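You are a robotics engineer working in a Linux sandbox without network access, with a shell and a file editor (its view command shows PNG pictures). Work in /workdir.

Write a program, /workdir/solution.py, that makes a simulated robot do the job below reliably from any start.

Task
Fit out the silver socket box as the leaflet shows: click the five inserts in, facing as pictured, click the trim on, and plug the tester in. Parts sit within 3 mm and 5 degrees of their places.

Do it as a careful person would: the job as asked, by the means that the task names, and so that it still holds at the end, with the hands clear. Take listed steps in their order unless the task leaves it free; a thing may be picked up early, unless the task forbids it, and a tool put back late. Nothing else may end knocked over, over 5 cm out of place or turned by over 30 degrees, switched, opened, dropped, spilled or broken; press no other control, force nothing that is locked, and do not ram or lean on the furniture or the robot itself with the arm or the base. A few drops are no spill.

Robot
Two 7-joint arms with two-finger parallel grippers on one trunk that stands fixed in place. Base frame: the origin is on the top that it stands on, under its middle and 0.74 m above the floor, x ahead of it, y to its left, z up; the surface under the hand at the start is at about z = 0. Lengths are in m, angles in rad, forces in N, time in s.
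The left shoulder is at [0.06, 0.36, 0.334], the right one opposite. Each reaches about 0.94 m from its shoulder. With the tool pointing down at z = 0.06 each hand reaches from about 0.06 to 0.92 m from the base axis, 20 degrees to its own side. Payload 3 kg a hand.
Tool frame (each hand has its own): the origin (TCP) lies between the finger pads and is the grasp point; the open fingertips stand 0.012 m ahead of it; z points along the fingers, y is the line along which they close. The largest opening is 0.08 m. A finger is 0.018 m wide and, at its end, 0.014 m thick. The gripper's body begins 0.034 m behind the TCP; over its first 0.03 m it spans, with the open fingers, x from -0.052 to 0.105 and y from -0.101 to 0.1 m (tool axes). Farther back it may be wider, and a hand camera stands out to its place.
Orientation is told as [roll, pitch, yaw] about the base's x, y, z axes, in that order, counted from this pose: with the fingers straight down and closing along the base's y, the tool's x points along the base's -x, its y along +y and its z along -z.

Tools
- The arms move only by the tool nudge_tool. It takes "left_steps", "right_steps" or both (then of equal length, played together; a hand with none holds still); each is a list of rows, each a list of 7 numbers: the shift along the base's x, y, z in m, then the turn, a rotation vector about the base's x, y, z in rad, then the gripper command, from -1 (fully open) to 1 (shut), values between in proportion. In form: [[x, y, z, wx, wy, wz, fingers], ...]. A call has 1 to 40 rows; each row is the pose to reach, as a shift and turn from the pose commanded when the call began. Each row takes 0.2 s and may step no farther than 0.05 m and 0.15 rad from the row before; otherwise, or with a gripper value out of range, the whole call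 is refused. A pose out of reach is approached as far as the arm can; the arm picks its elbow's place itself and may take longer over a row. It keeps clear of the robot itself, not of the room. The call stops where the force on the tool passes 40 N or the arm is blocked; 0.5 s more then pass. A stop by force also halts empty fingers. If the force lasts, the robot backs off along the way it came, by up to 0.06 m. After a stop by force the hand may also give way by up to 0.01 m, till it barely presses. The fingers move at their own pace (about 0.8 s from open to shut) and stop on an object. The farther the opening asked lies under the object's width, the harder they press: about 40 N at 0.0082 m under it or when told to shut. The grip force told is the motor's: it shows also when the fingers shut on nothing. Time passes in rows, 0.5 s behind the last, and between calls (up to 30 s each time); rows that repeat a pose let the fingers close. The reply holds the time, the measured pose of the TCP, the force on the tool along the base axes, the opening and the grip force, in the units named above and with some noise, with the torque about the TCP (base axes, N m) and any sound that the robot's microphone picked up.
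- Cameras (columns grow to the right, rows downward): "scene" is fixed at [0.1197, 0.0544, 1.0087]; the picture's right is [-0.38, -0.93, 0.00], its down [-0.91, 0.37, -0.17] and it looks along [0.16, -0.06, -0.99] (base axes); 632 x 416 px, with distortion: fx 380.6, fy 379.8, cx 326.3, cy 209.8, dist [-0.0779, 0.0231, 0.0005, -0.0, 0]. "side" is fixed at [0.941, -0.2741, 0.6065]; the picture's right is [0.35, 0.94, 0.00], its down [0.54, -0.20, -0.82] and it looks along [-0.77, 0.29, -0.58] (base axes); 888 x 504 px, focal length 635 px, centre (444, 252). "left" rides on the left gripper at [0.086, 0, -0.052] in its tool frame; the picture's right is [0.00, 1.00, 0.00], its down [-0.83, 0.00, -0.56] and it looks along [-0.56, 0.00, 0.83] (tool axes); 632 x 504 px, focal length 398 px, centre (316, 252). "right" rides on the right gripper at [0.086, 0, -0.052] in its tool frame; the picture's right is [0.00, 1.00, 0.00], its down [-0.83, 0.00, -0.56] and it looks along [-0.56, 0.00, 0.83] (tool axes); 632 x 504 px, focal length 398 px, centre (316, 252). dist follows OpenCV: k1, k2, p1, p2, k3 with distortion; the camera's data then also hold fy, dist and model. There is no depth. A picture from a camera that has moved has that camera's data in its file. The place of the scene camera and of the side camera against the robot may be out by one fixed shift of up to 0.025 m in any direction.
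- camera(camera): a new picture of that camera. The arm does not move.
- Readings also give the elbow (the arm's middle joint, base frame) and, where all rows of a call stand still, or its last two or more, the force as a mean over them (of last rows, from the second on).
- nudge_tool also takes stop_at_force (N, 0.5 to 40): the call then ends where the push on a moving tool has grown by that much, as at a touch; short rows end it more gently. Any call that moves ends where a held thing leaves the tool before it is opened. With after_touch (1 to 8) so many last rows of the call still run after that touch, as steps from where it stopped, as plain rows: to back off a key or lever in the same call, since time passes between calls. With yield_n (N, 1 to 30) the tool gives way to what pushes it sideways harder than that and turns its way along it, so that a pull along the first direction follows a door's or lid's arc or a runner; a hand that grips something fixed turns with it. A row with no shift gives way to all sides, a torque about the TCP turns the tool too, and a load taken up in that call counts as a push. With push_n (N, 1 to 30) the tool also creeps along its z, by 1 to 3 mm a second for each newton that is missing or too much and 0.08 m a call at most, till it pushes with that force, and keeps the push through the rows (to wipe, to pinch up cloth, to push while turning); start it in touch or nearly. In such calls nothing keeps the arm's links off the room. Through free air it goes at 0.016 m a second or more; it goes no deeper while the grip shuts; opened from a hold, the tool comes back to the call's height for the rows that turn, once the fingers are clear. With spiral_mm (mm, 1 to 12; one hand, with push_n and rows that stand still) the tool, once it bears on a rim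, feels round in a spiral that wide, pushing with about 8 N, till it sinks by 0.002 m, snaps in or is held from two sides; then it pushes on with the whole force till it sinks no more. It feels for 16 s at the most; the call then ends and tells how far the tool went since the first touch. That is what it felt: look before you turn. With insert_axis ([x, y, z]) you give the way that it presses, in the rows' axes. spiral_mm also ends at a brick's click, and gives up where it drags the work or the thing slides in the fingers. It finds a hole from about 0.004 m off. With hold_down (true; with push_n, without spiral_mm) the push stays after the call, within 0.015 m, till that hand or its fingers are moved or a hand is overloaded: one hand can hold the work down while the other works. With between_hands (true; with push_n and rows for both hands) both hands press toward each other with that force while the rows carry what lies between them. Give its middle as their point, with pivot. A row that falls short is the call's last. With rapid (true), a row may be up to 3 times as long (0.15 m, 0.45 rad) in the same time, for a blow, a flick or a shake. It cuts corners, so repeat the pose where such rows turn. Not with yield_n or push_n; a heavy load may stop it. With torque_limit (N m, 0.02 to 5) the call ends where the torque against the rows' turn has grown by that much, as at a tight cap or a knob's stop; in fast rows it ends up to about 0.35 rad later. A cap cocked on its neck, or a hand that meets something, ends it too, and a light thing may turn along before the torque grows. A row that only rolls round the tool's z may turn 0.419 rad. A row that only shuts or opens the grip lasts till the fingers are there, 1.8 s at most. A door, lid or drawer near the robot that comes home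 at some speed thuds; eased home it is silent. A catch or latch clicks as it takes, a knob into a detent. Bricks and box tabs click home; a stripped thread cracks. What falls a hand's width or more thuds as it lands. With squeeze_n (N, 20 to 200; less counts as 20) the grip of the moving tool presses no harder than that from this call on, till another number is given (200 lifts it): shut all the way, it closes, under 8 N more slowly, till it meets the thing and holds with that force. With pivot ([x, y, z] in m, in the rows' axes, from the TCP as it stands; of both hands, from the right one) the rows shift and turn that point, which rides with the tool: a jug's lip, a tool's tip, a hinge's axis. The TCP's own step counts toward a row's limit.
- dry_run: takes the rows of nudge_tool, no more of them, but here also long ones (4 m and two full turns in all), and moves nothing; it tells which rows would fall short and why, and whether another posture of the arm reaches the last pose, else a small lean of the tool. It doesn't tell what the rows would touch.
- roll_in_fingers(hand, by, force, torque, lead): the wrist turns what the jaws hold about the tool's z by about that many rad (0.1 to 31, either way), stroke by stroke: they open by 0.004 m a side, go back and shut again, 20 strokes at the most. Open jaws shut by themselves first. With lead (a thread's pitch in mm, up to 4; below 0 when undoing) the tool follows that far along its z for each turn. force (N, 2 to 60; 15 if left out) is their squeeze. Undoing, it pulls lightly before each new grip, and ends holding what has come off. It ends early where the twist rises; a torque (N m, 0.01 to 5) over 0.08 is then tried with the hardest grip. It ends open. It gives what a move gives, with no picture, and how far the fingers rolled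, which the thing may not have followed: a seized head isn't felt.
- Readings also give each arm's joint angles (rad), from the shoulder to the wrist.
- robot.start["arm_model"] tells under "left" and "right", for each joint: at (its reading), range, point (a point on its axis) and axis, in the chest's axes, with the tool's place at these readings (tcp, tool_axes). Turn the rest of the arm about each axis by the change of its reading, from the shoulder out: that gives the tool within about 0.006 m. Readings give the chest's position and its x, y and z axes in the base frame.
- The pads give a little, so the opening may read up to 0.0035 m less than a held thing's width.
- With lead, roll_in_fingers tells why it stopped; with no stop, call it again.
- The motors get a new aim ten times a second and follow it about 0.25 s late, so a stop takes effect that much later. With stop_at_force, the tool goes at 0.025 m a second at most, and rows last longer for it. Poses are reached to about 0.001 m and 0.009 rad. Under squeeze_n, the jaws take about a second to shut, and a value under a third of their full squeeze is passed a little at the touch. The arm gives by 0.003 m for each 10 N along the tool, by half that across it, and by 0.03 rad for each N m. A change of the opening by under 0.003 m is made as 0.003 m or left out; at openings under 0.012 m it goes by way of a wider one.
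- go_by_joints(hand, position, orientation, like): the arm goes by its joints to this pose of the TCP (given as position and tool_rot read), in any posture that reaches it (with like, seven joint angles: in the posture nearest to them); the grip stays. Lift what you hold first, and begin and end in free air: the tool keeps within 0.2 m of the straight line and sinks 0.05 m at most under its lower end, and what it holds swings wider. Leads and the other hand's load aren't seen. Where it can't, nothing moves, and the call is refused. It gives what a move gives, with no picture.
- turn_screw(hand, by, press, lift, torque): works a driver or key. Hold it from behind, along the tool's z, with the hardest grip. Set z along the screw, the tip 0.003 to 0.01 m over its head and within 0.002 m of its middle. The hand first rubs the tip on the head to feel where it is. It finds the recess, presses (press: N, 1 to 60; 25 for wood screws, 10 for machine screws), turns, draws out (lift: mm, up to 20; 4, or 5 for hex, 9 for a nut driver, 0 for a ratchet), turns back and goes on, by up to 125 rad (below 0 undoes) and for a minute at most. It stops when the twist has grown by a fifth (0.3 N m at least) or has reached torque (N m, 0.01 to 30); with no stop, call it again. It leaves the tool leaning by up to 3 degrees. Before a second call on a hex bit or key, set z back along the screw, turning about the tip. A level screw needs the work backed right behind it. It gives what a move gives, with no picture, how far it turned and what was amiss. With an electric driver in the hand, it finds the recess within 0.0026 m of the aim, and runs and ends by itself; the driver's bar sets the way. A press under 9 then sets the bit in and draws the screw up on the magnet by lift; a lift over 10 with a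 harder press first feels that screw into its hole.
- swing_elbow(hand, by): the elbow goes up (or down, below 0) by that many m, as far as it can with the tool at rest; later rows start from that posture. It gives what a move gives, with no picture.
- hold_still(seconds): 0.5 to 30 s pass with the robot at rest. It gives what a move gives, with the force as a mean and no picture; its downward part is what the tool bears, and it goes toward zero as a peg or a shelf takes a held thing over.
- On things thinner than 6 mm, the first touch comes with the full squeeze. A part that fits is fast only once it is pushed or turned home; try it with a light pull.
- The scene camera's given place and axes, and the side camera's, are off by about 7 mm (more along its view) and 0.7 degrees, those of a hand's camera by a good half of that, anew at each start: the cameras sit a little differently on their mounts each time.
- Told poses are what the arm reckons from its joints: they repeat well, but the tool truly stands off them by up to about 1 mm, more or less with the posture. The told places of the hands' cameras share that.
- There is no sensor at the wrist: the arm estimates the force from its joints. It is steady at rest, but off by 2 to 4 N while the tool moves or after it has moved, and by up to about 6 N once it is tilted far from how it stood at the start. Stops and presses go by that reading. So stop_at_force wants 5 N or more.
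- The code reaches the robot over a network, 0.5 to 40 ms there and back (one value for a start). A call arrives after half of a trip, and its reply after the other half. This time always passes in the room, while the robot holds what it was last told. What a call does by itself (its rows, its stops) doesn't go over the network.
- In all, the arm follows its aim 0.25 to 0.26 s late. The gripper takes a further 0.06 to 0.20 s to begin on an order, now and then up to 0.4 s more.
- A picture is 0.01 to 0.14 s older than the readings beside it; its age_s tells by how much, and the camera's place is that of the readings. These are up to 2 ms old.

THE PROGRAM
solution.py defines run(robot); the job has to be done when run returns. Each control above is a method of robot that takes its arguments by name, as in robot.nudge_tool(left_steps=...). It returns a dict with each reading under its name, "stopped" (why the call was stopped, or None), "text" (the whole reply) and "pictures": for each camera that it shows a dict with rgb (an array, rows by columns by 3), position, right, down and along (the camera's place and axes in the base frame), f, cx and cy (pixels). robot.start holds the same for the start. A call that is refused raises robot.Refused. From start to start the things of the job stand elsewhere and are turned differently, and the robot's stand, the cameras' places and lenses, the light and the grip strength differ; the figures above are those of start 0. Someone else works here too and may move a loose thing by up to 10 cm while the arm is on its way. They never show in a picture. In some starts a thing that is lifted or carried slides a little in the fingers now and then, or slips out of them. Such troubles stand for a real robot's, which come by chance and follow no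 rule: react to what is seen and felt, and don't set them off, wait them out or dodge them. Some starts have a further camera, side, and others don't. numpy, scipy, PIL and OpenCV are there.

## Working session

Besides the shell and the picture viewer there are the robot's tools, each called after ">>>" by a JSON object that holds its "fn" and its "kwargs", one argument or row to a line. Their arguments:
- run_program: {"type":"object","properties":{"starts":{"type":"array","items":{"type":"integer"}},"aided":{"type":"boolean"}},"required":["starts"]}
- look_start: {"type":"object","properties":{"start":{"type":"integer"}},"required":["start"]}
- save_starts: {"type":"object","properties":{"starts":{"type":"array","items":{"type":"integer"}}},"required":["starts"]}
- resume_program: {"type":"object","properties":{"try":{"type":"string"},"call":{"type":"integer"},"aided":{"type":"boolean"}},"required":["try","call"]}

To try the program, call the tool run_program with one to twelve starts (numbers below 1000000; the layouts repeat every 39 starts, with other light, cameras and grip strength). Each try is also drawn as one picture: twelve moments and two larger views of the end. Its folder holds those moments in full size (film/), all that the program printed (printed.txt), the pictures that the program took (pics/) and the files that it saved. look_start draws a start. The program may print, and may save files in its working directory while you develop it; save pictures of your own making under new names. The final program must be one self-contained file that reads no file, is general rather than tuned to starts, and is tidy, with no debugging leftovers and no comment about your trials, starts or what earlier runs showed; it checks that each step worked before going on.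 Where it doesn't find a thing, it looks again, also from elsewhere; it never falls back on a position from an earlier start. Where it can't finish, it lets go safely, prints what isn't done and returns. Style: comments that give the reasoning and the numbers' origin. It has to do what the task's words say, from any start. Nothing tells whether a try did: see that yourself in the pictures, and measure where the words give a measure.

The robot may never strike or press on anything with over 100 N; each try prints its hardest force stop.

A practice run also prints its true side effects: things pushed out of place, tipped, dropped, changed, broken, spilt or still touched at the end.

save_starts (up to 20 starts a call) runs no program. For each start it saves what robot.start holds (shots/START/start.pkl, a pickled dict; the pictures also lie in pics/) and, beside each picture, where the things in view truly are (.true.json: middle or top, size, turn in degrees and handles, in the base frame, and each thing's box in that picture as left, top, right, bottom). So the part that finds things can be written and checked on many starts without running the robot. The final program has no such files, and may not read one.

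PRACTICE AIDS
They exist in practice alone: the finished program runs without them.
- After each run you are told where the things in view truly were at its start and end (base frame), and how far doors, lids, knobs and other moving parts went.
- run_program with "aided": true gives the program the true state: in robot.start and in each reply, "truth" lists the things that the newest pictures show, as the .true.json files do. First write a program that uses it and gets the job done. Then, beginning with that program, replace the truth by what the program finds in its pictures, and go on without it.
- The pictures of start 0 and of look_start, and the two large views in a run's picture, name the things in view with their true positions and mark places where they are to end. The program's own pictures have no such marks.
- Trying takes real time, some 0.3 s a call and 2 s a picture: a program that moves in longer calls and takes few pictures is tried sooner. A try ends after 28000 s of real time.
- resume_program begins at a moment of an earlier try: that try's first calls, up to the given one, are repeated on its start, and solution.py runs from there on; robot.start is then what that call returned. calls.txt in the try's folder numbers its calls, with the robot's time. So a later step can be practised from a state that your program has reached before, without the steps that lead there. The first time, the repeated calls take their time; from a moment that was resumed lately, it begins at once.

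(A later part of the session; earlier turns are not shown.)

```bash
cd /workdir/dev; cat parts/e_plan.py
```

```text
# ---------------------------------------------------------------------------------- planning

# A grip's hold is the tool's pose in the part's axes.
Grip = namedtuple("Grip", "hold width opening cost crooked", defaults=[False])
Goal = namedtuple("Goal", "pose slack cost")            # slack: how far above it one may let go
Plan = namedtuple("Plan", "name hand grip goal posture")    # posture: standing off the part
Stance = namedtuple("Stance", "cost hand index posture there")  # postures: standing off, and there
AMPLE = 0.01            # the room that a plan must leave, so that small surprises do not upset it
SCANT = 0.002           # the room that is enough once the hand is there
PACES = np.array([1, 1, 1, 0.25, 0.25, 0.25])           # a radian takes as long as 0.25 m
STAND_OFF = 0.075       # the camera's axis crosses the fingers' this far ahead of the TCP
CARRY_FLOOR = 0.068     # carried things pass 18 mm over the fitted box, and no higher than that
ROUTE_STEPS = 30
SHY = 0.03              # the robot refuses to bring its links closer together than this
PARK = np.array([0, -0.8, 0, 2.5, 0, 1.44, 0])          # folded, the hand high over its own side
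# Postures to start solving from: elbow up, leaning and lying to either side, wrist either way.
SEEDS = np.array([[*arm, roll] for roll in (-2, 0.5) for arm in (
    (0.7, 0, 0, 2.4, 0, 0.8), (0.2, 0.2, 0.6, 2.4, 0, 0.8), (0.2, -0.5, 0.9, 2.7, 0.8, 0.7),
    (-0.2, -1.3, 1.6, 2.7, 1.5, 1.3), (1.4, -0.5, -0.9, 2.7, -0.8, 0.7),
    (1.8, -1.3, -1.6, 2.7, -1.5, 1.3), (0.6, 0.7, 1.0, 2.0, -0.7, 1.0))])


class Bench:
    """Where things are, and the room that they take."""

    def __init__(self, shoulders):
        self.poses, self.leaflet, self.rest = {}, None, None
        base = np.eye(4)
        # The robot's own trunk: the camera pole with its round foot and plate, and the arms' feet.
        self.trunk = [(pose_at(axes=turn(a * DEG * Z)), (-0.043, -0.018, 0), (0.043, 0.018, 0.09))
                      for a in (0, 45, 90, 135)]
        self.trunk += [(base, (-0.11, -0.025, 0.088), (0.074, 0.025, 0.108)),
                       (pose_at(0.1 * Z, turn(-10 * DEG * Y)), (-0.02, -0.017, 0), (0.02, 0.017, 1))]
        for shoulder in shoulders:
            foot = pose_at(shoulder * [1, 1, 0])
            self.trunk += [(foot, (-0.155, -0.1, 0), (0.03, 0.1, 0.025)),
                           (foot, (-0.13, -0.065, 0), (0.07, 0.065, 0.14)),
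                           (foot, (-0.055, -0.055, 0), (0.055, 0.055, 0.2))]
        # The robot lets no hand within 0.1 m of an arm's first axis; margins add the last 3 mm.
        self.shunned = [(base, (x, y, 0), (x, y, 0.15), 0.097) for x, y, _ in shoulders]

    def place_box(self, poses):
        """Enter the box at the mean of the poses, flat on the bench."""
        mean = np.mean(poses, axis=0)
        heading = np.arctan2(mean[1, 0], mean[0, 0])
        self.poses["box"] = SHAPES["box"].resting(mean[:3, 3], turn(heading * Z))

    def things(self, *without):
        """Cuboids for all that stands on the bench."""
        cuboids = list(self.trunk)
        for name, pose in self.poses.items():
            if name not in without:
                cuboids += SHAPES[name].placed(pose)
        if self.leaflet is not None:
            cuboids += [(self.leaflet @ pose_at(axes=LEAN), (-0.21, 0, -0.03), (0.21, 0.3, 0)),
                        (self.leaflet, (-0.15, 0.1, 0), (0.15, 0.195, 0.18))]
        if self.rest is not None:
            cuboids += [(self.rest, (x - 0.003, -0.036, 0), (x + 0.003, 0.036, 0.012))
                        for x in (-0.078, 0.078)]
            cuboids += [(self.rest, (-0.078, -0.008, 0), (0.078, 0.008, 0.005))]
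        return cuboids

    def solids(self, *without):
        """The things, the bench top, and the bench's back board and the wall at its left end."""
        # Until the box is found, they are taken to leave the folded arms just enough room.
        x, y = self.poses["box"][:2, 3] if "box" in self.poses else (0.25, -0.13)
        room = [((-2, -2, -1), (2, 2, 0)), ((x + 0.5, -2, 0), (2, 2, 0.3)),
                ((-2, y + 0.68, 0), (2, 2, 2))]
        return Solids(self.things(*without) + self.shunned + [(np.eye(4), *ends) for ends in room])

    def seat(self, name):
        """Where the leaflet wants a part."""
        if name == "trim":
            place = (0, 0, 4)
        elif name == "tester":
            place = (BAYS[INSERTS.index("white insert")], 0, 8 + 18.5)
        else:
            place = (BAYS[INSERTS.index(name)], 0, -11)
        return self.poses["box"] @ pose_at(np.multiply(place, MM))

    def sockets(self, name):
        """The poses that a part has if it has dropped into a seat, its own or another."""
        if name in INSERTS:
            return [self.seat(other) for other in INSERTS[INSERTS.index(name):]]
        return [self.seat(name)] if name in DEPTH else []

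    def free_places(self, name, count=4):
        """Roomy spots of the bench near the part and in easy reach."""
        places = grid(np.arange(0.15, 0.5, 0.02), np.arange(-0.44, 0.45, 0.02), [0.01])
        room = Solids(self.things(name)).distance(places)
        from_shoulder = np.hypot(places[:, 0] - 0.06, np.abs(places[:, 1]) - 0.36)
        merit = (np.minimum(room, 0.12) + np.minimum(from_shoulder - 0.32, 0)
                 - 0.1 * np.linalg.norm(places - self.poses[name][:3, 3], axis=1))
        chosen = []
        for k in np.argsort(-merit):
            if room[k] > 0.055 and all(np.linalg.norm(places[k] - p) > 0.12 for p in chosen):
                chosen.append(places[k])
        return chosen[:count]


def pinches(name):
    """Each pinch: closing axis, width, cost, and places for the pads' middle, the best first."""
    if name == "trim":
        # The fingertips end 2 mm above the frame's underside, as it is flush with the box's
        # sides. Where there is no room across the frame, its middle bars serve.
        return [(Y, 58, 0, grid((0, 26, -26, 52, -52), [0], [7])), (X, 57.6, 2, grid([0], [0], [7]))]
    if name == "tester":
        return [(X, 40, 0, grid([0], (0, 8, -8), (2, 9, -7))),
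                (Y, 36, 0, grid((0, 9, -9), [0], (2, 9, -7))),
                (Z, 35, 2, grid((0, 9, -9), (13, 16, -13, -16), [0]))]
    along = (0, 11, -11)
    return [(Y, 45, 0, grid(along, [0], (17, 22))), (X, 45, 0.3, grid([0], along, (17, 22))),
            (Y, 40.7, 1, grid(along, [0], (-4, -12))), (X, 40.7, 1, grid([0], along, (-4, -12))),
            (Z, 38, 3, grid(along, along, [0]))]


def crooked_pinches(name, up):
    """Pinches across a block's upright edges. The block may twist in them, but it stays level."""
    upright = np.eye(3)[np.abs(up).argmax()] * np.sign(up)
    corners = grid(*zip(*SHAPES[name].cuboids[0])) / MM
    corners = np.vstack([corners, -corners])
    top = (corners @ upright).max()
    for angle in (22.5, 45, 67.5, 112.5, 135, 157.5) if name != "trim" else ():
        axis = turn(angle * DEG * upright) @ np.roll(upright, 1)
        middles = grid((0, 6, -6), (top - 4, top - 12)) @ np.array([np.cross(axis, upright), upright])
        yield axis, np.ptp(corners @ axis), 0, middles


def grips(name, pose, crooked):
    """Ways to take a part that lies in this pose."""
    up = pose[2, :3]
    leans = (0, 15, -15) if name == "trim" else (0, *range(15, 70, 10), *range(-15, -70, -10))
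    kinds = crooked_pinches(name, up) if crooked else pinches(name)
    for (axis, width, cost, middles), sign, lean in itertools.product(kinds, (1, -1), leans):
        if abs(up @ axis) < 0.72:
            along = turn(lean * DEG * axis) @ unit(axis * (up @ axis) - up)
            axes = np.c_[np.cross(sign * axis, along), sign * axis, along]
            for middle in middles * MM:
                # The pads' middle is 3 mm ahead of the TCP.
                yield Grip(backed(pose_at(middle, axes), 3 * MM), width * MM, None,
                           cost + min(150 * np.linalg.norm(middle - middles[0] * MM), 2)
                           + 20 * np.linalg.norm(middle[:2]), crooked)


def pushing_grips(name):
    """Upright grips for pushing a part home: the fingertips then end 2 mm over the box."""
    height, width = {"trim": (10, 58), "tester": (10, 36)}.get(name, (25, 45))
    return [Grip(pose_at(height * MM * Z, turn(yaw * Z) @ DOWN), width * MM, (width + 8) * MM, 0)
            for yaw in (0, np.pi)]


def lean_of(tool):
    return np.arccos(np.clip(-tool[..., 2, 2], -1, 1))


def raised(name, tool, hold):
    """The tool moved up or down until the part in it is at carrying height."""
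    lowest = transform(tool @ inverse(hold), SHAPES[name].corners())[:, 2].min()
    return shifted(tool, (CARRY_FLOOR - lowest) * Z)


def lifts(name, tool, hold):
    """Tool paths to carrying height: straight up or, after the first 10 mm, slanting any way."""
    rise = max(raised(name, tool, hold)[2, 3] - tool[2, 3] - 0.01, 0.005) * Z
    free = shifted(tool, 0.01 * Z)
    slants = [0 * X, *(length * turn(k * np.pi / 4 * Z) @ X for length in (0.03, 0.08) for k in range(8))]
    return np.array([[tool, free, *line(free, np.r_[rise + slant, 0, 0, 0], 5)] for slant in slants])


def routes(start, end, count=ROUTE_STEPS):
    """Tool paths with their costs: turning either way round, on the way or in the open middle."""
    change = end[:3, :3] @ start[:3, :3].T
    heading = np.arctan2(change[1, 0] - change[0, 1], change[0, 0] + change[1, 1])
    tip = turn_vector(turn(-heading * Z) @ change)
    a, b = start[:3, 3], end[:3, 3]
    hub = np.array([0.29, np.clip(b[1], -0.05, 0.05), max(a[2], b[2]) + 0.03 * np.linalg.norm(tip)])
    for yaw in (heading, heading - np.copysign(2 * np.pi, heading)):
        for extra, stops in enumerate(([[*a, 0], [*b, 1]], [[*a, 0], [*hub, 0.5], [*b, 1]],
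                                       [[*a, 0], [*hub, 0], [*hub, 1], [*b, 1]])):
            stops = np.array(stops)
            legs = np.diff(stops, axis=0) * PACES[:4] * [1, 1, 1, np.hypot(yaw, np.linalg.norm(tip))]
            way = np.r_[0, np.cumsum(np.linalg.norm(legs, axis=1) + 1e-9)]
            at = np.array([np.interp(np.linspace(0, way[-1], count + 1)[1:], way, column)
                           for column in stops.T]).T
            path = np.tile(np.eye(4), (count, 1, 1))
            path[:, :3, :3] = turn(at[:, 3:] * yaw * Z) @ turn(at[:, 3:] * tip) @ start[:3, :3]
            path[:, :3, 3] = at[:, :3]
            yield way[-1] + 0.05 * extra, path


class Planner:
    """Chooses grips, postures and paths for one arm at a time; the other one is parked."""

    def __init__(self, arms, bench):
        self.arms, self.bench = arms, bench
        self.refused = {hand: [] for hand in HANDS}     # postures that could not be reached
        self.chance = np.random.default_rng(0)

    def spare(self, hand, q, solids):
        """For each posture, the arm's room to the solids, itself, its twin and its joint stops."""
        def body(arm, postures):
            centres = [arm.centres(postures), transform(arm.pose(postures), PALM[::2, :3])]
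            return np.concatenate(centres, 1), np.r_[arm.spheres[:, 3], PALM[::2, 3]]

        def apart(a, a_radii, b, b_radii):
            between = np.linalg.norm(a[:, :, None] - b[:, None], axis=-1)
            return (between - a_radii[:, None] - b_radii).min((1, 2)) - SHY

        arm, flat = self.arms[hand], q.reshape(-1, 7)
        centres, radii = body(arm, flat)
        link = np.r_[arm.link, np.full(len(radii) - len(arm.link), 6)]
        links, outer, inner = (link > 0) & (link < 6), link >= 4, link == 0
        room = np.min([(solids.distance(centres[:, links]) - radii[links]).min(1),
                       apart(centres[:, outer], radii[outer], centres[:, inner], radii[inner]),
                       apart(centres[:, ~inner], radii[~inner],
                             *body(self.arms[HANDS[hand == "left"]], PARK[None])),
                       0.15 * arm.room(flat)], axis=0)
        return room.reshape(q.shape[:-1])

    def strain(self, hand, q):
        """A cost for postures (... x k x 7) that come near a joint stop or lay the elbow low."""
        arm = self.arms[hand]
        return (ramp(arm.room(q).min(-1), 0.25, 0) * 1.5
                + ramp(np.abs(q[..., 1]).max(-1), 0.8, 1.7) * 0.7)

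    def stances(self, hand, tools, now, back=0.0):
        """The ways for an arm to reach the tool poses from that far back along the fingers."""
        if not len(tools):
            return []
        arm, seeds = self.arms[hand], np.vstack([now, SEEDS])
        index = np.repeat(np.arange(len(tools)), len(seeds))
        q, good = arm.solve(np.tile(seeds, (len(tools), 1)), np.array(tools)[index])
        for k in np.flatnonzero(good):
            same = (index[:k] == index[k]) & good[:k]
            good[k] = not (np.abs(q[:k][same] - q[k]).max(1) < 0.3).any()
        q, index = q[good], index[good]
        if not len(q):
            return []
        ways = np.array([[backed(tools[k], d) for d in np.linspace(0, back, 4)] for k in index])
        q, good = arm.follow(q, ways, True)
        for posture in self.refused[hand]:
            good &= np.abs(q[:, -1] - posture).max(1) > 0.2
        room = self.spare(hand, q, self.bench.solids()).min(1)
        cost = (self.strain(hand, q) + ramp(room, 0.025, AMPLE)
                + 0.2 * np.linalg.norm(q[:, -1] - now, axis=1))
        return [Stance(cost[k], hand, index[k], q[k, -1], q[k, 0])
                for k in np.flatnonzero(good & (room > AMPLE))]

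    def joint_path(self, hand, start, end, gap):
        """Postures to pass through with an empty hand, or None.

        Two trees of straight legs grow from the ends toward random postures until they meet."""
        arm, solids, spheres = self.arms[hand], self.bench.solids(), hand_balls(gap)

        def room(q):
            # The hand stays over the bench, where things have been seen, and under the pole's top.
            tool = arm.pose(q)
            return np.min([self.spare(hand, q, solids), clearance(solids, tool, spheres),
                           tool[:, 0, 3] + 0.06, 0.68 - tool[:, 2, 3]], axis=0)

        def farthest(a, b):
            q = np.linspace(a, b, int(np.abs(b - a).max() / 0.04) + 2)
            # 25 mm are wanted, but an end that has less can only be left by degrees.
            wanted = (at_ends - 2 * MM + 0.02 * np.abs(q[:, None] - ends).max(2)).min(1)
            return q[np.cumprod(room(q[1:]) >= np.minimum(wanted[1:], 0.025)).sum()]

        def grow(tree, target):
            branch = min(tree, key=lambda path: np.linalg.norm(path[-1] - target))
            reached = farthest(branch[-1], target)
            arrived = np.allclose(reached, target)
            tree.append([*branch, reached if arrived else 0.8 * reached + 0.2 * branch[-1]])
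            return arrived

        def above(q):
            tool = arm.pose(q)
            shift = 0.3 * (np.array([0.3, 0.1 * SIDE[hand], 0.5]) - tool[:3, 3])
            return arm.solve(q[None], shifted(tool, shift)[None])[0][0]

        ends = np.array([start, end])
        at_ends, trees = room(ends), ([[start]], [[end]])
        if grow(trees[0], end):
            return [end]
        for k in range(300):
            middle = self.chance.dirichlet((1, 1, 1)) @ np.array([start, end, PARK])
            target = above(ends[k]) if k < 2 else middle + self.chance.normal(0, 0.2 + k / 300, 7)
            grow(trees[k % 2], np.clip(target, arm.low, arm.high))
            if grow(trees[1 - k % 2], trees[k % 2][-1][-1]):
                break
        else:
            return None
        rest, path = trees[0][-1][1:] + trees[1][-1][::-1], [start]
        while rest:
            skip = next(k for k in reversed(range(len(rest)))
                        if not k or np.allclose(farthest(path[-1], rest[k]), rest[k]))
            path, rest = [*path, rest[skip]], rest[skip + 1:]
        return path[1:]

    def passing(self, name, grip, path):
        """Along a tool path, the room of the hand and that of the part in it."""
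        shape = SHAPES[name]
        part = transform(inverse(grip.hold), np.vstack([shape.corners(), shape.edges["point"][::3]]))
        return np.array([clearance(self.bench.solids(name), path, hand_balls(grip.width)),
                         clearance(Solids(self.bench.things(name)), path, balls(part, 0))])

    def lift(self, hand, name, grip, take, now, margin):
        """The plainest clear path up for a part just taken, and the posture at its end."""
        paths = lifts(name, take, grip.hold)
        if self.passing(name, grip, take)[1] < -3 * MM:
            paths = paths[:1]       # it sits inside something
        q, good = self.arms[hand].follow(now, paths[:, 2::2], margin > SCANT)
        spare = self.spare(hand, q, self.bench.solids(name)).min(1)
        cost = np.linalg.norm(paths[:, -1, :2, 3] - take[:2, 3], axis=1) - 4 * np.minimum(spare, 0.02)
        for k in np.argsort(cost):
            if good[k] and spare[k] > margin:
                room = self.passing(name, grip, paths[k])
                if (room > np.minimum(room[:, :1] - MM, margin)).all():
                    return paths[k], q[k, -1]
        return None, None

    def carry(self, hand, name, grip, take, now, ends, margin):
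        """The cheapest way to take a part to one of the ends: cost, goal and tool path, or None."""
        up, now = self.lift(hand, name, grip, take, now, margin)
        if up is None:
            return None
        options, solids = [], self.bench.solids(name)
        for cost, goal, release in ends:
            over = raised(name, release, grip.hold)
            down = [*line(over, offset(over, release), 2), backed(release, 0.03), backed(release, 0.06)]
            options += [(cost + length, goal, np.array([*route, *down]))
                        for length, route in routes(up[-1], over)]
        costs, goals, paths = zip(*options)
        q, good = self.arms[hand].follow(now, np.array(paths), margin > SCANT)
        costs = costs + self.strain(hand, q)
        for k in sorted(np.flatnonzero(good), key=costs.item):
            if self.spare(hand, q[k], solids).min() > margin:
                room = self.passing(name, grip, paths[k][:ROUTE_STEPS]).min(0)
                if room.min() > max(min(margin + 4 * MM, room[0] - MM, room[-1] - MM), margin / 2):
                    return costs[k], goals[k], np.array([*up, *paths[k][:ROUTE_STEPS]])
        return None

    def takeable(self, name, pose, candidates, margin):
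        """Those of the grips that have room, each with the opening that leaves most of it."""
        around = self.bench.solids(name).near(pose[:3, 3], 0.25)
        beside = Solids(self.bench.things(name)).near(pose[:3, 3], 0.15)
        itself = Solids(SHAPES[name].placed(pose))
        for grip in candidates:
            tool = pose @ grip.hold
            way = np.array([backed(tool, d) for d in (0, 0.01, 0.02, 0.035, 0.05, STAND_OFF)])
            if (lean_of(tool) > 70 * DEG
                    or clearance(itself, way[:3], hand_balls(grip.width + 3 * MM)).min() < 0
                    or clearance(around, way, PALM).min() < margin / 2
                    or clearance(around, tool, finger_balls(grip.width)) < margin / 10):
                continue
            room, opening = max(
                (min(clearance(beside, way, finger_balls(grip.width + 2 * play)).min(), play),
                 grip.width + 2 * play) for play in MM * np.array([2, 3, 5, 8]))
            if room > margin / 6:
                cost = grip.cost + 3 * ramp(room, 5 * MM, MM) + 2 * lean_of(tool) ** 2
                yield grip._replace(opening=opening, cost=cost + lean_of(tool))

    def ends(self, name, grip, goals, margin):
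        """For each goal at which the hand can open: a cost, the goal, and the lowest tool pose."""
        goals = [goal for goal in goals if lean_of(goal.pose @ grip.hold) < 70 * DEG]
        if not goals:
            return []
        solids, rises = self.bench.solids(name), np.unique(np.linspace(0, goals[0].slack, 10))
        tools = np.array([[shifted(goal.pose @ grip.hold, rise * Z) for rise in rises] for goal in goals])
        fingers = np.vstack([finger_balls(grip.width), finger_balls(grip.width + 8 * MM)])
        free = ((clearance(solids, tools, fingers) > margin / 12)
                & (clearance(solids, tools, PALM) > margin / 2))
        return [(goal.cost + 3 * lean_of(row[0]) ** 2 + 20 * rises[ok.argmax()], goal, row[ok.argmax()])
                for goal, row, ok in zip(goals, tools, free) if ok.any()]

    def transfer(self, name, pose, goals, now, barred, crooked=False):
        """A good way to bring a part from its pose to one of the goals in one grip, or None."""
        candidates = sorted(self.takeable(name, pose, grips(name, pose, crooked), AMPLE),
                            key=lambda grip: grip.cost)
        pairs = ((grip, self.ends(name, grip, goals, AMPLE)) for grip in candidates)
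        pairs, tried = (pair for pair in pairs if pair[1]), []
        while batch := list(itertools.islice(pairs, 12)):
            takes, found = [pose @ grip.hold for grip, _ in batch], []
            # Of each grip's ends only the nearest few are played through.
            ends = [sorted(((end[0] + np.linalg.norm(offset(take, end[2]) * PACES), end) for end in some),
                           key=lambda pair: pair[0])[:8] for take, (_, some) in zip(takes, batch)]
            stances = [stance for hand in HANDS for stance in self.stances(hand, takes, now[hand], STAND_OFF)
                       if not any(hand == other and near(takes[stance.index], tool, 0.015, 8 * DEG)
                                  for other, tool in barred)]
            stances.sort(key=lambda s: s.cost + batch[s.index][0].cost + ends[s.index][0][0])
            for cost, hand, k, posture, there in stances:
                if sum(hand == h and np.abs(there - q).max() < 0.15 for h, q in tried) >= 2 - bool(found):
                    continue
                tried.append((hand, there))
                grip = batch[k][0]
                way = self.carry(hand, name, grip, takes[k], there, [end for _, end in ends[k]], AMPLE)
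                if way:
                    found.append((cost + grip.cost + way[0], Plan(name, hand, grip, way[1], posture)))
                if len(found) == 4:
                    break
            if found:
                return min(found, key=lambda pair: pair[0])[1]
        return None

    def seats(self, name):
        """A part may be let go once its seat guides it; the rest of the way it is pressed."""
        slack = {"trim": 3 * MM, "tester": 6 * MM}.get(name, 18 * MM)
        return [Goal(self.bench.seat(name) @ pose_at(axes=turn(k * np.pi * Z)), slack, 0)
                for k in range(1 + SHAPES[name].twofold)]

    def on_bench(self, name, ups):
        shape, things = SHAPES[name], Solids(self.bench.things(name))
        poses = [(shape.resting(place, axes), 0.3 * rank)
                 for rank, place in enumerate(self.bench.free_places(name))
                 for axes in turns_with(ups, 45)]
        return [Goal(pose, 0, cost) for pose, cost in poses
                if things.distance(transform(pose, shape.edges["point"])).min() > 0.015]

    def onward(self, name, pose):
        """Sets of goals that bring a part on: its seat, or else a more nearly upright rest."""
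        yield self.seats(name)
        if pose[2, 2] < -0.7:
            yield self.on_bench(name, (Y, -Y) if name == "tester" else (X, -X, Y, -Y))
        elif pose[2, 2] < 0.9 and name != "tester":
            yield self.on_bench(name, [Z])
        elif pose[2, 2] < 0.9 and "stand" in self.bench.poses:
            yield [Goal(self.bench.poses["stand"] @ pose_at(0.03 * Z, turn(k * np.pi * Z)), 0, 0)
                   for k in range(2)]

    def aside(self, name, now, barred, helps):
        """A transfer to another spot of the bench, if possible to a pose that helps."""
        pose = self.bench.poses[name]
        ups = (X, -X, Y, -Y, -Z) if name == "tester" else (X, -X, Y, -Y, -Z, Z)
        goals = self.on_bench(name, [max(ups, key=lambda up: up @ pose[2, :3])])
        for _ in range(12):
            plan = (self.transfer(name, pose, goals, now, barred)
                    or self.transfer(name, pose, goals, now, barred, crooked=True))
            if plan is None or helps(plan.goal.pose):
                break
            goals = [goal for goal in goals if goal is not plan.goal]
        return plan

    def next_move(self, name, now, barred):
        """The next transfer of a part: onward, or first to where it can be taken better."""
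        def advance(pose, bars=()):
            plans = (self.transfer(name, pose, goals, now, bars) for goals in self.onward(name, pose))
            return next((plan for plan in plans if plan), None)

        return advance(self.bench.poses[name], barred) or self.aside(name, now, barred, advance)

    def make_room(self, name, now, barred):
        """For a part that is hemmed in, a transfer that takes one of its loose neighbours away."""
        def frees(changes):
            bench = copy.copy(self.bench)
            bench.poses = {key: pose for key, pose in {**poses, **changes}.items() if pose is not None}
            return Planner(self.arms, bench).next_move(name, now, barred)

        poses, gone = self.bench.poses, {}
        apart = {other: Solids(SHAPES[other].placed(poses[other])).distance(poses[name][:3, 3])
                 for other in PARTS[PARTS.index(name) + 1:] if other in poses}
        for nearest in sorted((other for other in apart if apart[other] < 0.2), key=apart.get):
            gone[nearest] = None
            for other in reversed(gone) if frees(gone) else ():
                if plan := self.aside(other, now, barred, lambda pose: frees({**gone, other: pose})):
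                    return plan
        return None
```

```bash
cd /workdir/dev; cat parts/g_job.py
```

```text
# --------------------------------------------------------------------------------------- job

SURE = 0.55             # agreement from which on a fit is believed; clutter stays under 0.45
CLEAR = 0.75            # from close by, a right pose scores more than this, a nearly right one less


class Scout:
    """Moves the empty hands about and keeps the bench's map true to what they see."""

    def __init__(self, robot):
        self.body = Body(robot)
        chest = pose_at(robot.start["chest position"], np.array(robot.start["chest axes"]).T)
        self.arms = {hand: Arm(robot.start["arm_model"][hand], chest) for hand in HANDS}
        self.bench = Bench([arm.shoulder for arm in self.arms.values()])
        self.planner = Planner(self.arms, self.bench)
        self.fitted = []
        self.lost = {}          # things that are not where they were, and their last poses

    def fold(self):
        """Leave the start: straight up to 0.15 m over the leaflet's top, then to the sides."""
        for hand in HANDS:
            tool = self.body.tool(hand)
            self.body.move(hand, [shifted(tool, max(0.42 - tool[2, 3], 0) * Z)])
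        for hand in HANDS * 2:
            if not self.parked(hand):
                self.body.go(hand, self.arms[hand].pose(PARK), PARK)

    def parked(self, hand):
        return np.abs(self.body.joints(hand) - PARK).max() < 0.15

    def park(self, hand):
        if not self.parked(hand):
            self._follow(hand, PARK)

    def travel(self, hand, posture):
        self.park(HANDS[hand == "left"])
        self._follow(hand, posture)

    def _follow(self, hand, posture):
        body, arm = self.body, self.arms[hand]
        # Short legs leave the robot no choice of another way; where it refuses, shorter ones follow.
        for leg in (1.2, 0.6, 0.3):
            path = self.planner.joint_path(hand, body.joints(hand), posture, body.gap(hand))
            if path is None:
                body.withdraw(hand, 0.02)
                continue
            stops = [q for a, b in zip([body.joints(hand), *path], path)
                     for q in np.linspace(a, b, int(np.abs(b - a)[:6].max() / leg) + 2)[1:]]
            if all(body.go(hand, arm.pose(q), q) for q in stops):
                return
            if body.reading["stopped"]:
                break
        self.planner.refused[hand].append(posture)
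        raise Trouble(f"the {hand} arm found no way")

    def stand_at(self, tools, hands=HANDS, back=0.0):
        """Bring an open hand to, or that far short of, one of the tool poses; early ones first."""
        solids = self.bench.solids()
        tools = [tool for tool in tools if clearance(solids, tool, PALM) > 4 * MM
                 and clearance(solids, backed(tool, back), hand_balls(OPEN)) > AMPLE]
        stances = [stance for hand in hands
                   for stance in self.planner.stances(hand, tools, self.body.joints(hand), back)]
        if not stances:
            raise Trouble("no arm can stand there")
        stance = min(stances, key=lambda s: s.cost + 0.5 * self.parked(s.hand) + 0.02 * s.index)
        self.travel(stance.hand, stance.posture)
        self.body.set_gap(stance.hand, OPEN)
        return stance.hand

    def look_at(self, target, distance, yaws, slant, hands=HANDS):
        tools = [looking(target, distance, yaw * DEG, slant * DEG) for yaw in yaws]
        return self.body.picture(self.stand_at(tools, hands))

    def tour(self, places, distance):
        """Pictures of each place from two sides, as far as the arms get there."""
        tall = Solids(self.bench.trunk)
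        for place in places:
            tools = [looking(place, distance, yaw * DEG, slant * DEG)
                     for slant in (20, 5, 35) for yaw in range(0, 360, 45)]
            tools = [t for t in tools if not tall.hide(place[None], transform(t, CAMERA_AT[None])[0])]
            for _ in range(2):
                try:
                    view = self.body.picture(self.stand_at(tools))
                except Trouble:
                    continue
                tools = [tool for tool in tools if tool[:3, 1] @ view.tool[:3, 1] < 0.3]
                yield view

    def wider_tour(self):
        """From 0.42 m a picture takes in half a metre or more; the bench is 1.2 m by 0.9 m."""
        middle = self.bench.poses["box"][1, 3] if "box" in self.bench.poses else 0
        return self.tour(grid((0.14, 0.42), middle + np.array([0, 0.33, -0.33]), [0.04]), 0.42)

    def survey(self):
        """Find everything from above, and true the hand cameras on the empty box."""
        bench, views = self.bench, []
        for hand, side in SIDE.items():
            for target, distance, slant in (((0.28, 0.22 * side, 0), 0.5, 0),
                                            ((0.5, 0.1 * side, 0), 0.55, 22)):
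                views.append(self.look_at(np.array(target), distance, [0], slant, [hand]))
        bench.leaflet = find_leaflet(views[1::2]).pose
        turns = [turn(yaw * DEG * Z) @ FACING for yaw in range(-30, 31, 2)]
        for batch in itertools.chain([views], ([view] for view in self.wider_tour())):
            box = find_long(batch, SHAPES["box"], turns, bench.things())
            if box.score > SURE:
                break
        else:
            raise Trouble("the socket box is nowhere to be seen")
        bench.place_box([box.pose])
        bench.place_box([self.true_camera(hand) for hand in reversed(HANDS)])
        for name in ("trim", "stand", "tester", *sorted(INSERTS, key=lambda n: "black" in n)):
            fit = best_of(find(name, view, bench.things(), False) for view in views)
            if fit.score > SURE:
                bench.poses[name] = fit.pose
            else:
                self.lost[name] = None if fit.score < 0.35 else fit.pose
        self.seek_lost()
        if "trim" in bench.poses:
            bench.rest = shifted(bench.poses["trim"], -bench.poses["trim"][2, 3] * Z)

    def true_camera(self, hand):
        """Calibrate on up to four views, at least 50 degrees apart. Gives the box as they show it."""
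        views, box = [], self.bench.poses["box"]
        for x in 0.04 * np.array([1, -1, -1, 1]):
            tools = [looking(box[:3, 3] + x * box[:3, 0], distance, yaw * DEG, 30 * DEG)
                     for distance in (0.19, 0.26) for yaw in range(0, 360, 20)]
            tools = [t for t in tools if all(t[:3, 1] @ view.tool[:3, 1] < 0.64 for view in views)]
            try:
                views.append(self.body.picture(self.stand_at(tools, [hand])))
            except Trouble:
                continue
        fit = calibrate(views, box) if len(views) > 1 else NOTHING
        if fit.score < SURE:
            raise Trouble(f"the {hand} camera could not be trued on the box")
        return fit.pose

    def lose(self, name):
        self.lost[name] = self.bench.poses.pop(name, None)

    def seek_lost(self):
        """Look for each lost thing about where it was, then all over the bench."""
        for name, last in list(self.lost.items()):
            nearby = () if last is None else self.tour([np.r_[last[:2, 3], 0.04]], 0.3)
            pose = self.seek(name, nearby)
            pose = self.seek(name, self.wider_tour()) if pose is None else pose
            del self.lost[name]
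            if pose is not None:
                self.bench.poses[name] = pose

    def seek(self, name, tour):
        """The pose in which a tour shows a thing, or None. Odd finds get a closer look."""
        shape, others, sockets = SHAPES[name], self.bench.things(name), self.bench.sockets(name)
        views, fits = [], []
        for view in tour:
            views.append(view)
            fit = best_of([find(name, view, others, False), find_seated(view, shape, sockets, others)])
            if fit.score > 0.7:
                return fit.pose
            fits.append(fit)
        fits += [find(name, view, others, True) for view in views]
        fits = sorted((fit for fit in fits if fit.score > 0.35), key=lambda fit: -fit.score)
        for fit in distinct(fits, 4):
            close = list(self.tour([fit.pose[:3, 3]], 0.3 if name == "trim" else 0.19))
            fit = confirm(close, shape, fit.pose, others)
            if fit.score > 0.5:
                return fit.pose
        return None

    def glance(self, hand, target):
        """Check the loose things that the hand sees well against the map."""
        view, bench = self.body.picture(hand), self.bench
        for name, pose in list(bench.poses.items()):
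            shape, others = SHAPES[name], bench.things(name)
            if (name in ("box", *self.fitted) or np.linalg.norm(pose[:3, 3] - view.eye) > 0.32
                    or colour_agreement([view], shape, pose, others)[1] < 0.5):
                continue
            fit = refit(view, shape, pose, others)
            if fit.score < SURE:
                fit = best_of([fit, find(name, view, others, False)])
            if fit.score < CLEAR and name == target and name != "trim":
                floor = max(transform(pose, shape.corners())[:, 2].min(), 0)
                other = find_tumbled(view, shape, pose[:3, 3], others, floor)
                fit = refit(view, shape, other.pose, others) if other.score > fit.score + 0.05 else fit
            if fit.score > SURE:
                bench.poses[name] = fit.pose
            elif fit.score < (0.45 if name == target else 0.35):
                self.lose(name)


class Fitter(Scout):
    """Takes the parts to their seats and presses them home."""

    def fit(self, name):
        """Bring one part home, starting afresh from what is seen whenever a step fails."""
        barred, clicks, misses = [], self.body.clicks, 0
        for _ in range(24):
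            try:
                self.seek_lost()
                if name not in self.bench.poses:
                    misses += 1
                    if misses > 2:
                        break
                    self.lose(name)
                elif self.entered(name):
                    self.press(name, clicks)
                    self.fitted.append(name)
                    return
                else:
                    self.transfer(self.approach(self.choose(name, barred)))
                    barred.clear()
            except Trouble as trouble:
                print(f"{name}: {trouble}")
        raise Trouble(f"the {name} could not be " + ("found" if misses > 2 else "fitted"))

    def entered(self, name, height=None):
        """Whether the part stands in its seat the right way round, at most that much proud."""
        pose = self.bench.poses[name]
        for goal in self.planner.seats(name):
            step = offset(goal.pose, pose)
            if (np.hypot(*step[:2]) < 3 * MM and np.linalg.norm(step[3:]) < 5 * DEG
                    and step[2] < (height or DEPTH[name] - 1.5 * MM)):
                return True
        return False

    def choose(self, name, barred):
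        """Plan the next move. Its grip is barred, so that another is tried should it fail."""
        now = {hand: self.body.joints(hand) for hand in HANDS}
        plan = self.planner.next_move(name, now, barred) or self.planner.make_room(name, now, barred)
        if plan is None:
            barred.clear()
            self.lose(name)
            raise Trouble("no way to take it")
        barred.append((plan.hand, self.bench.poses[plan.name] @ plan.grip.hold))
        return plan

    def approach(self, plan):
        """Stand off the part and make sure that the plan still holds."""
        bench, name, pose = self.bench, plan.name, self.bench.poses[plan.name]
        self.travel(plan.hand, plan.posture)
        self.body.set_gap(plan.hand, OPEN)
        self.glance(plan.hand, name)
        if self.lost or not near(pose, bench.poses[name], 6 * MM, 6 * DEG):
            raise Trouble("things do not lie as they did")
        grip = next(self.planner.takeable(name, bench.poses[name], [plan.grip], SCANT), None)
        if grip is None:
            raise Trouble("the fingers have less room than it seemed")
        return plan._replace(grip=grip)

    def transfer(self, plan):
        """One move of a part in one grip. If it fails on the way, the part goes back."""
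        body, poses = self.body, self.bench.poses
        name, hand, grip, trail = plan.name, plan.hand, plan.grip, []
        try:
            self.straddle(hand, poses[name] @ grip.hold, grip)
            grip = self.between_pads(name, hand, grip)[0]
            if not near(grip.hold, plan.grip.hold, 5 * MM, 4 * DEG):
                raise Trouble("it does not lie as it did")
            task = hand, name, grip, body.tool(hand), body.joints(hand), [self.end(name, grip, plan.goal)]
            way = self.planner.carry(*task, AMPLE) or self.planner.carry(*task, SCANT)
            if way is None:
                raise Trouble("no way to carry it")
            self.close(hand, grip)
            self.haul(hand, grip, way[2], trail)
            grip = (self.insert if plan.goal.slack else self.put_down)(name, hand, grip, plan.goal)
            proud = offset(plan.goal.pose @ grip.hold, body.tool(hand))[2]
            poses[name] = shifted(plan.goal.pose, proud * Z * bool(plan.goal.slack))
        except Trouble:
            if self.holds(hand, grip):
                body.move(hand, trail[:0:-1], 0.02)
            if self.holds(hand, grip):
                body.move(hand, trail[:1], 0.003, stop_at_force=8)
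            if trail:
                poses[name] = body.tool(hand) @ inverse(grip.hold)
            self.lose(name)
            raise
        finally:
            self.let_go(hand, grip)

    def holds(self, hand, grip):
        """The pads give by up to 3.5 mm. In a crooked grip a block may twist to its least width."""
        least = (35 * MM if grip.crooked else grip.width) - 4 * MM
        return self.body.asked_gap[hand] == 0 and least < self.body.gap(hand) < grip.width + 2 * MM

    def straddle(self, hand, take, grip):
        body = self.body
        body.set_gap(hand, grip.opening)
        if not (body.move(hand, [backed(take, 0.035)], 0.005, stop_at_force=10)
                and body.move(hand, [take], 0.003, stop_at_force=8)):
            raise Trouble("the fingers did not get round it")

    def close(self, hand, grip):
        self.body.set_gap(hand, 0)
        if not self.holds(hand, grip):
            raise Trouble("the fingers did not close on it")

    def check_held(self, hand, grip):
        if not self.holds(hand, grip):
            raise Trouble("it left the fingers")

    def between_pads(self, name, hand, grip):
        """The grip as a new picture shows it, since parts slide in the fingers; and the picture."""
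        view = self.body.picture(hand)
        others = Solids(self.bench.things(name)).near(view.tool[:3, 3], 0.1).cuboids
        fit = find_held(view, HELD[name], grip.hold, others, self.holds(hand, grip))
        if fit.score < 0.35:
            raise Trouble("it cannot be made out between the fingers")
        return grip._replace(hold=inverse(fit.pose) @ view.tool), view

    def haul(self, hand, grip, path, trail):
        """Carry along the path, and add to the trail as much of it as was gone."""
        for _ in range(3):
            rest = path[len(trail):]
            arrived = self.body.move(hand, rest, 0.02)
            misses = [np.linalg.norm(offset(self.body.tool(hand), pose) * PACES) for pose in rest]
            trail += list(rest[:len(rest) if arrived else np.argmin(misses)])
            self.check_held(hand, grip)
            if arrived:
                return
            if self.body.reading["stopped"]:
                break
        raise Trouble("the arm did not get there")

    def end(self, name, grip, goal):
        ends = self.planner.ends(name, grip, [goal], SCANT)
        if not ends:
            raise Trouble("held like this it cannot be let go")
        return ends[0]

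    def box_in(self, view, guess, name, pose):
        """The box as it shows in the same picture as a part in that pose, so that errors cancel."""
        around = self.bench.things(name, "box", *INSERTS[:len(self.fitted)])
        around += SHAPES[name].placed(pose, MM)
        return refine([view], fitted_box(len(self.fitted)), guess, around, FIXED, doubt=3.5 * MM).pose

    def put_down(self, name, hand, grip, goal):
        """Lower the held part until it stands. Gives the grip as last seen."""
        body = self.body
        seen = grip if grip.crooked else self.between_pads(name, hand, grip)[0]
        if self.planner.ends(name, seen, [goal], SCANT):
            grip = seen
        release = self.end(name, grip, goal)[2]
        if body.move(hand, [shifted(release, 0.03 * Z)], 0.005, stop_at_force=8):
            body.move(hand, [release], 0.002, stop_at_force=6)
        self.check_held(hand, grip)
        if not near(body.tool(hand), release, 0.01, 3 * DEG):
            raise Trouble("it could not be set down")
        return grip

    def insert(self, name, hand, grip, goal):
        """Lower the held part into its seat until it can be let go. Gives the grip as last seen."""
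        body, box = self.body, self.bench.poses["box"]
        seat = inverse(box) @ goal.pose
        for _ in range(3):
            for _ in range(2):
                grip, view = self.between_pads(name, hand, grip)
                box = self.box_in(view, box, name, view.tool @ inverse(grip.hold))
                release = self.end(name, grip, goal)[2][2, 3]
                mouth = shifted(box @ seat @ grip.hold, DEPTH[name] * Z)
                poised = shifted(mouth, 3 * MM * Z)
                if not near(body.tool(hand), poised, 1.5 * MM, DEG):
                    body.move(hand, [poised], 4 * MM, stop_at_force=8)
                self.check_held(hand, grip)
            body.settle(hand, poised, transform(inverse(grip.hold), LEADING[name]))
            if self.ease_in(hand, grip, release, mouth[2, 3] - max(DEPTH[name] / 4, 3.5 * MM)):
                return grip
            body.move(hand, [shifted(body.tool(hand), 0.015 * Z)], 0.005)
            self.check_held(hand, grip)
        raise Trouble("it does not enter its seat")

    def ease_in(self, hand, grip, release, guided):
        """Lower the tool toward the release height; whether it got down to the guided height."""
        body = self.body
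        aim = body.tool(hand)[:3, 3]
        for tries in range(3):
            if tries:
                # Seats have only 0.5 mm of play, but their bevels push the hand the right way.
                shift = (body.tool(hand)[:3, 3] - aim) * [1, 1, 0]
                body.wiggle(hand, shift)
                aim = aim + shift
            self.check_held(hand, grip)
            body.lower(hand, release, 10)
            self.check_held(hand, grip)
            if body.tool(hand)[2, 3] < guided:
                return True
        return False

    def let_go(self, hand, grip):
        body = self.body
        if body.asked_gap[hand] == 0:
            body.set_gap(hand, min(max(body.gap(hand), grip.width) + 8 * MM, OPEN))
        body.withdraw(hand, 0.06)

    def press(self, name, clicks):
        """Push a part home that has entered its seat, and see that it is.

        It is pushed in the grip: under flat fingertips the arm would hit the stop hard when the
        clips let it in."""
        body, bench, seat = self.body, self.bench, self.bench.seat(name)
        choices = pushing_grips(name)
        above = 0.06 + max(bench.poses[name][2, 3] - seat[2, 3], 0)
        hand = self.stand_at([seat @ grip.hold for grip in choices], back=above)
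        grip = min(choices, key=lambda g: np.linalg.norm(offset(body.tool(hand), seat @ g.hold)))
        home = self.check_seated(name, body.picture(hand), DEPTH[name] - 1.5 * MM) @ grip.hold
        # Before it clicks, a part rests at least 1 mm proud.
        take = shifted(home, max(bench.poses[name][2, 3] - seat[2, 3], MM) * Z)
        try:
            self.straddle(hand, take, grip)
            self.close(hand, grip)
            # Push fits take up to 25 N, and the reading may be 4 N off.
            for force in (31, 36):
                self.push(hand, home, force)
                if body.clicks > clicks:
                    break
            else:
                self.try_pull(hand)
                self.push(hand, home, force)
        except Trouble:
            self.lose(name)
            raise
        finally:
            self.let_go(hand, grip)
        # The trim shows whole only along its length.
        distance, yaws = (0.24, (90, -90, 60, -60, 30, -30)) if name == "trim" else (0.17, range(0, 360, 45))
        self.check_seated(name, self.look_at(seat[:3, 3], distance, yaws, 30), 2 * MM)
        bench.poses[name] = seat

    def push(self, hand, home, force):
        """Bear down slowly up to the force; arm and pads give by up to 5 mm for each 10 N."""
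        body = self.body
        way, limit = body.tool(hand)[2, 3] - home[2, 3] + force * 0.5 * MM, body.force(hand)[2] + force
        for rows in np.array_split(np.full(int(way / (0.5 * MM)), -0.5 * MM), int(way / 0.02) + 1):
            growth = float(np.clip(limit - body.force(hand)[2], 5, force))
            if not body.rows(hand, np.outer(rows.cumsum(), UP), stop_at_force=growth):
                return
        raise Trouble("nothing bore up against the push")

    def try_pull(self, hand):
        """Take the weight off the part, then pull by 2 mm: a fast part holds with up to 7 N."""
        body = self.body
        for _ in range(3):
            body.rows(hand, [body.force(hand)[2] * 0.25 * MM * UP])
        height = body.tool(hand)[2, 3]
        body.rows(hand, np.outer((0.7, 1.4, 2), MM * UP))
        if body.tool(hand)[2, 3] > height + MM:
            raise Trouble("it has not clicked in")

    def check_seated(self, name, view, height):
        """See that a part is in its seat, at most that much proud. Gives the seat as seen."""
        bench, box = self.bench, self.bench.poses["box"]
        drift = self.box_in(view, box, name, bench.poses[name]) @ inverse(box)
        view.place(inverse(drift) @ view.told)
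        fit = find_seated(view, SHAPES[name], (bench.seat(name), bench.poses[name]), bench.things(name))
        bench.poses[name] = fit.pose
        if fit.score < 0.4 or not self.entered(name, height):
            self.lose(name)
            raise Trouble("it does not sit in its place")
        return drift @ bench.seat(name)


def run(robot):
    fitter = Fitter(robot)
    try:
        fitter.fold()
        fitter.survey()
        for name in PARTS:
            fitter.fit(name)
    except Trouble as trouble:
        print(f"Stopped: {trouble}.")
    for hand in HANDS:
        try:
            fitter.park(hand)
        except Trouble as trouble:
            print(f"Not parked: {trouble}.")
    missing = [name for name in PARTS if name not in fitter.fitted]
    print("Not fitted: " + ", ".join(missing) if missing else "All parts are fitted.")
```

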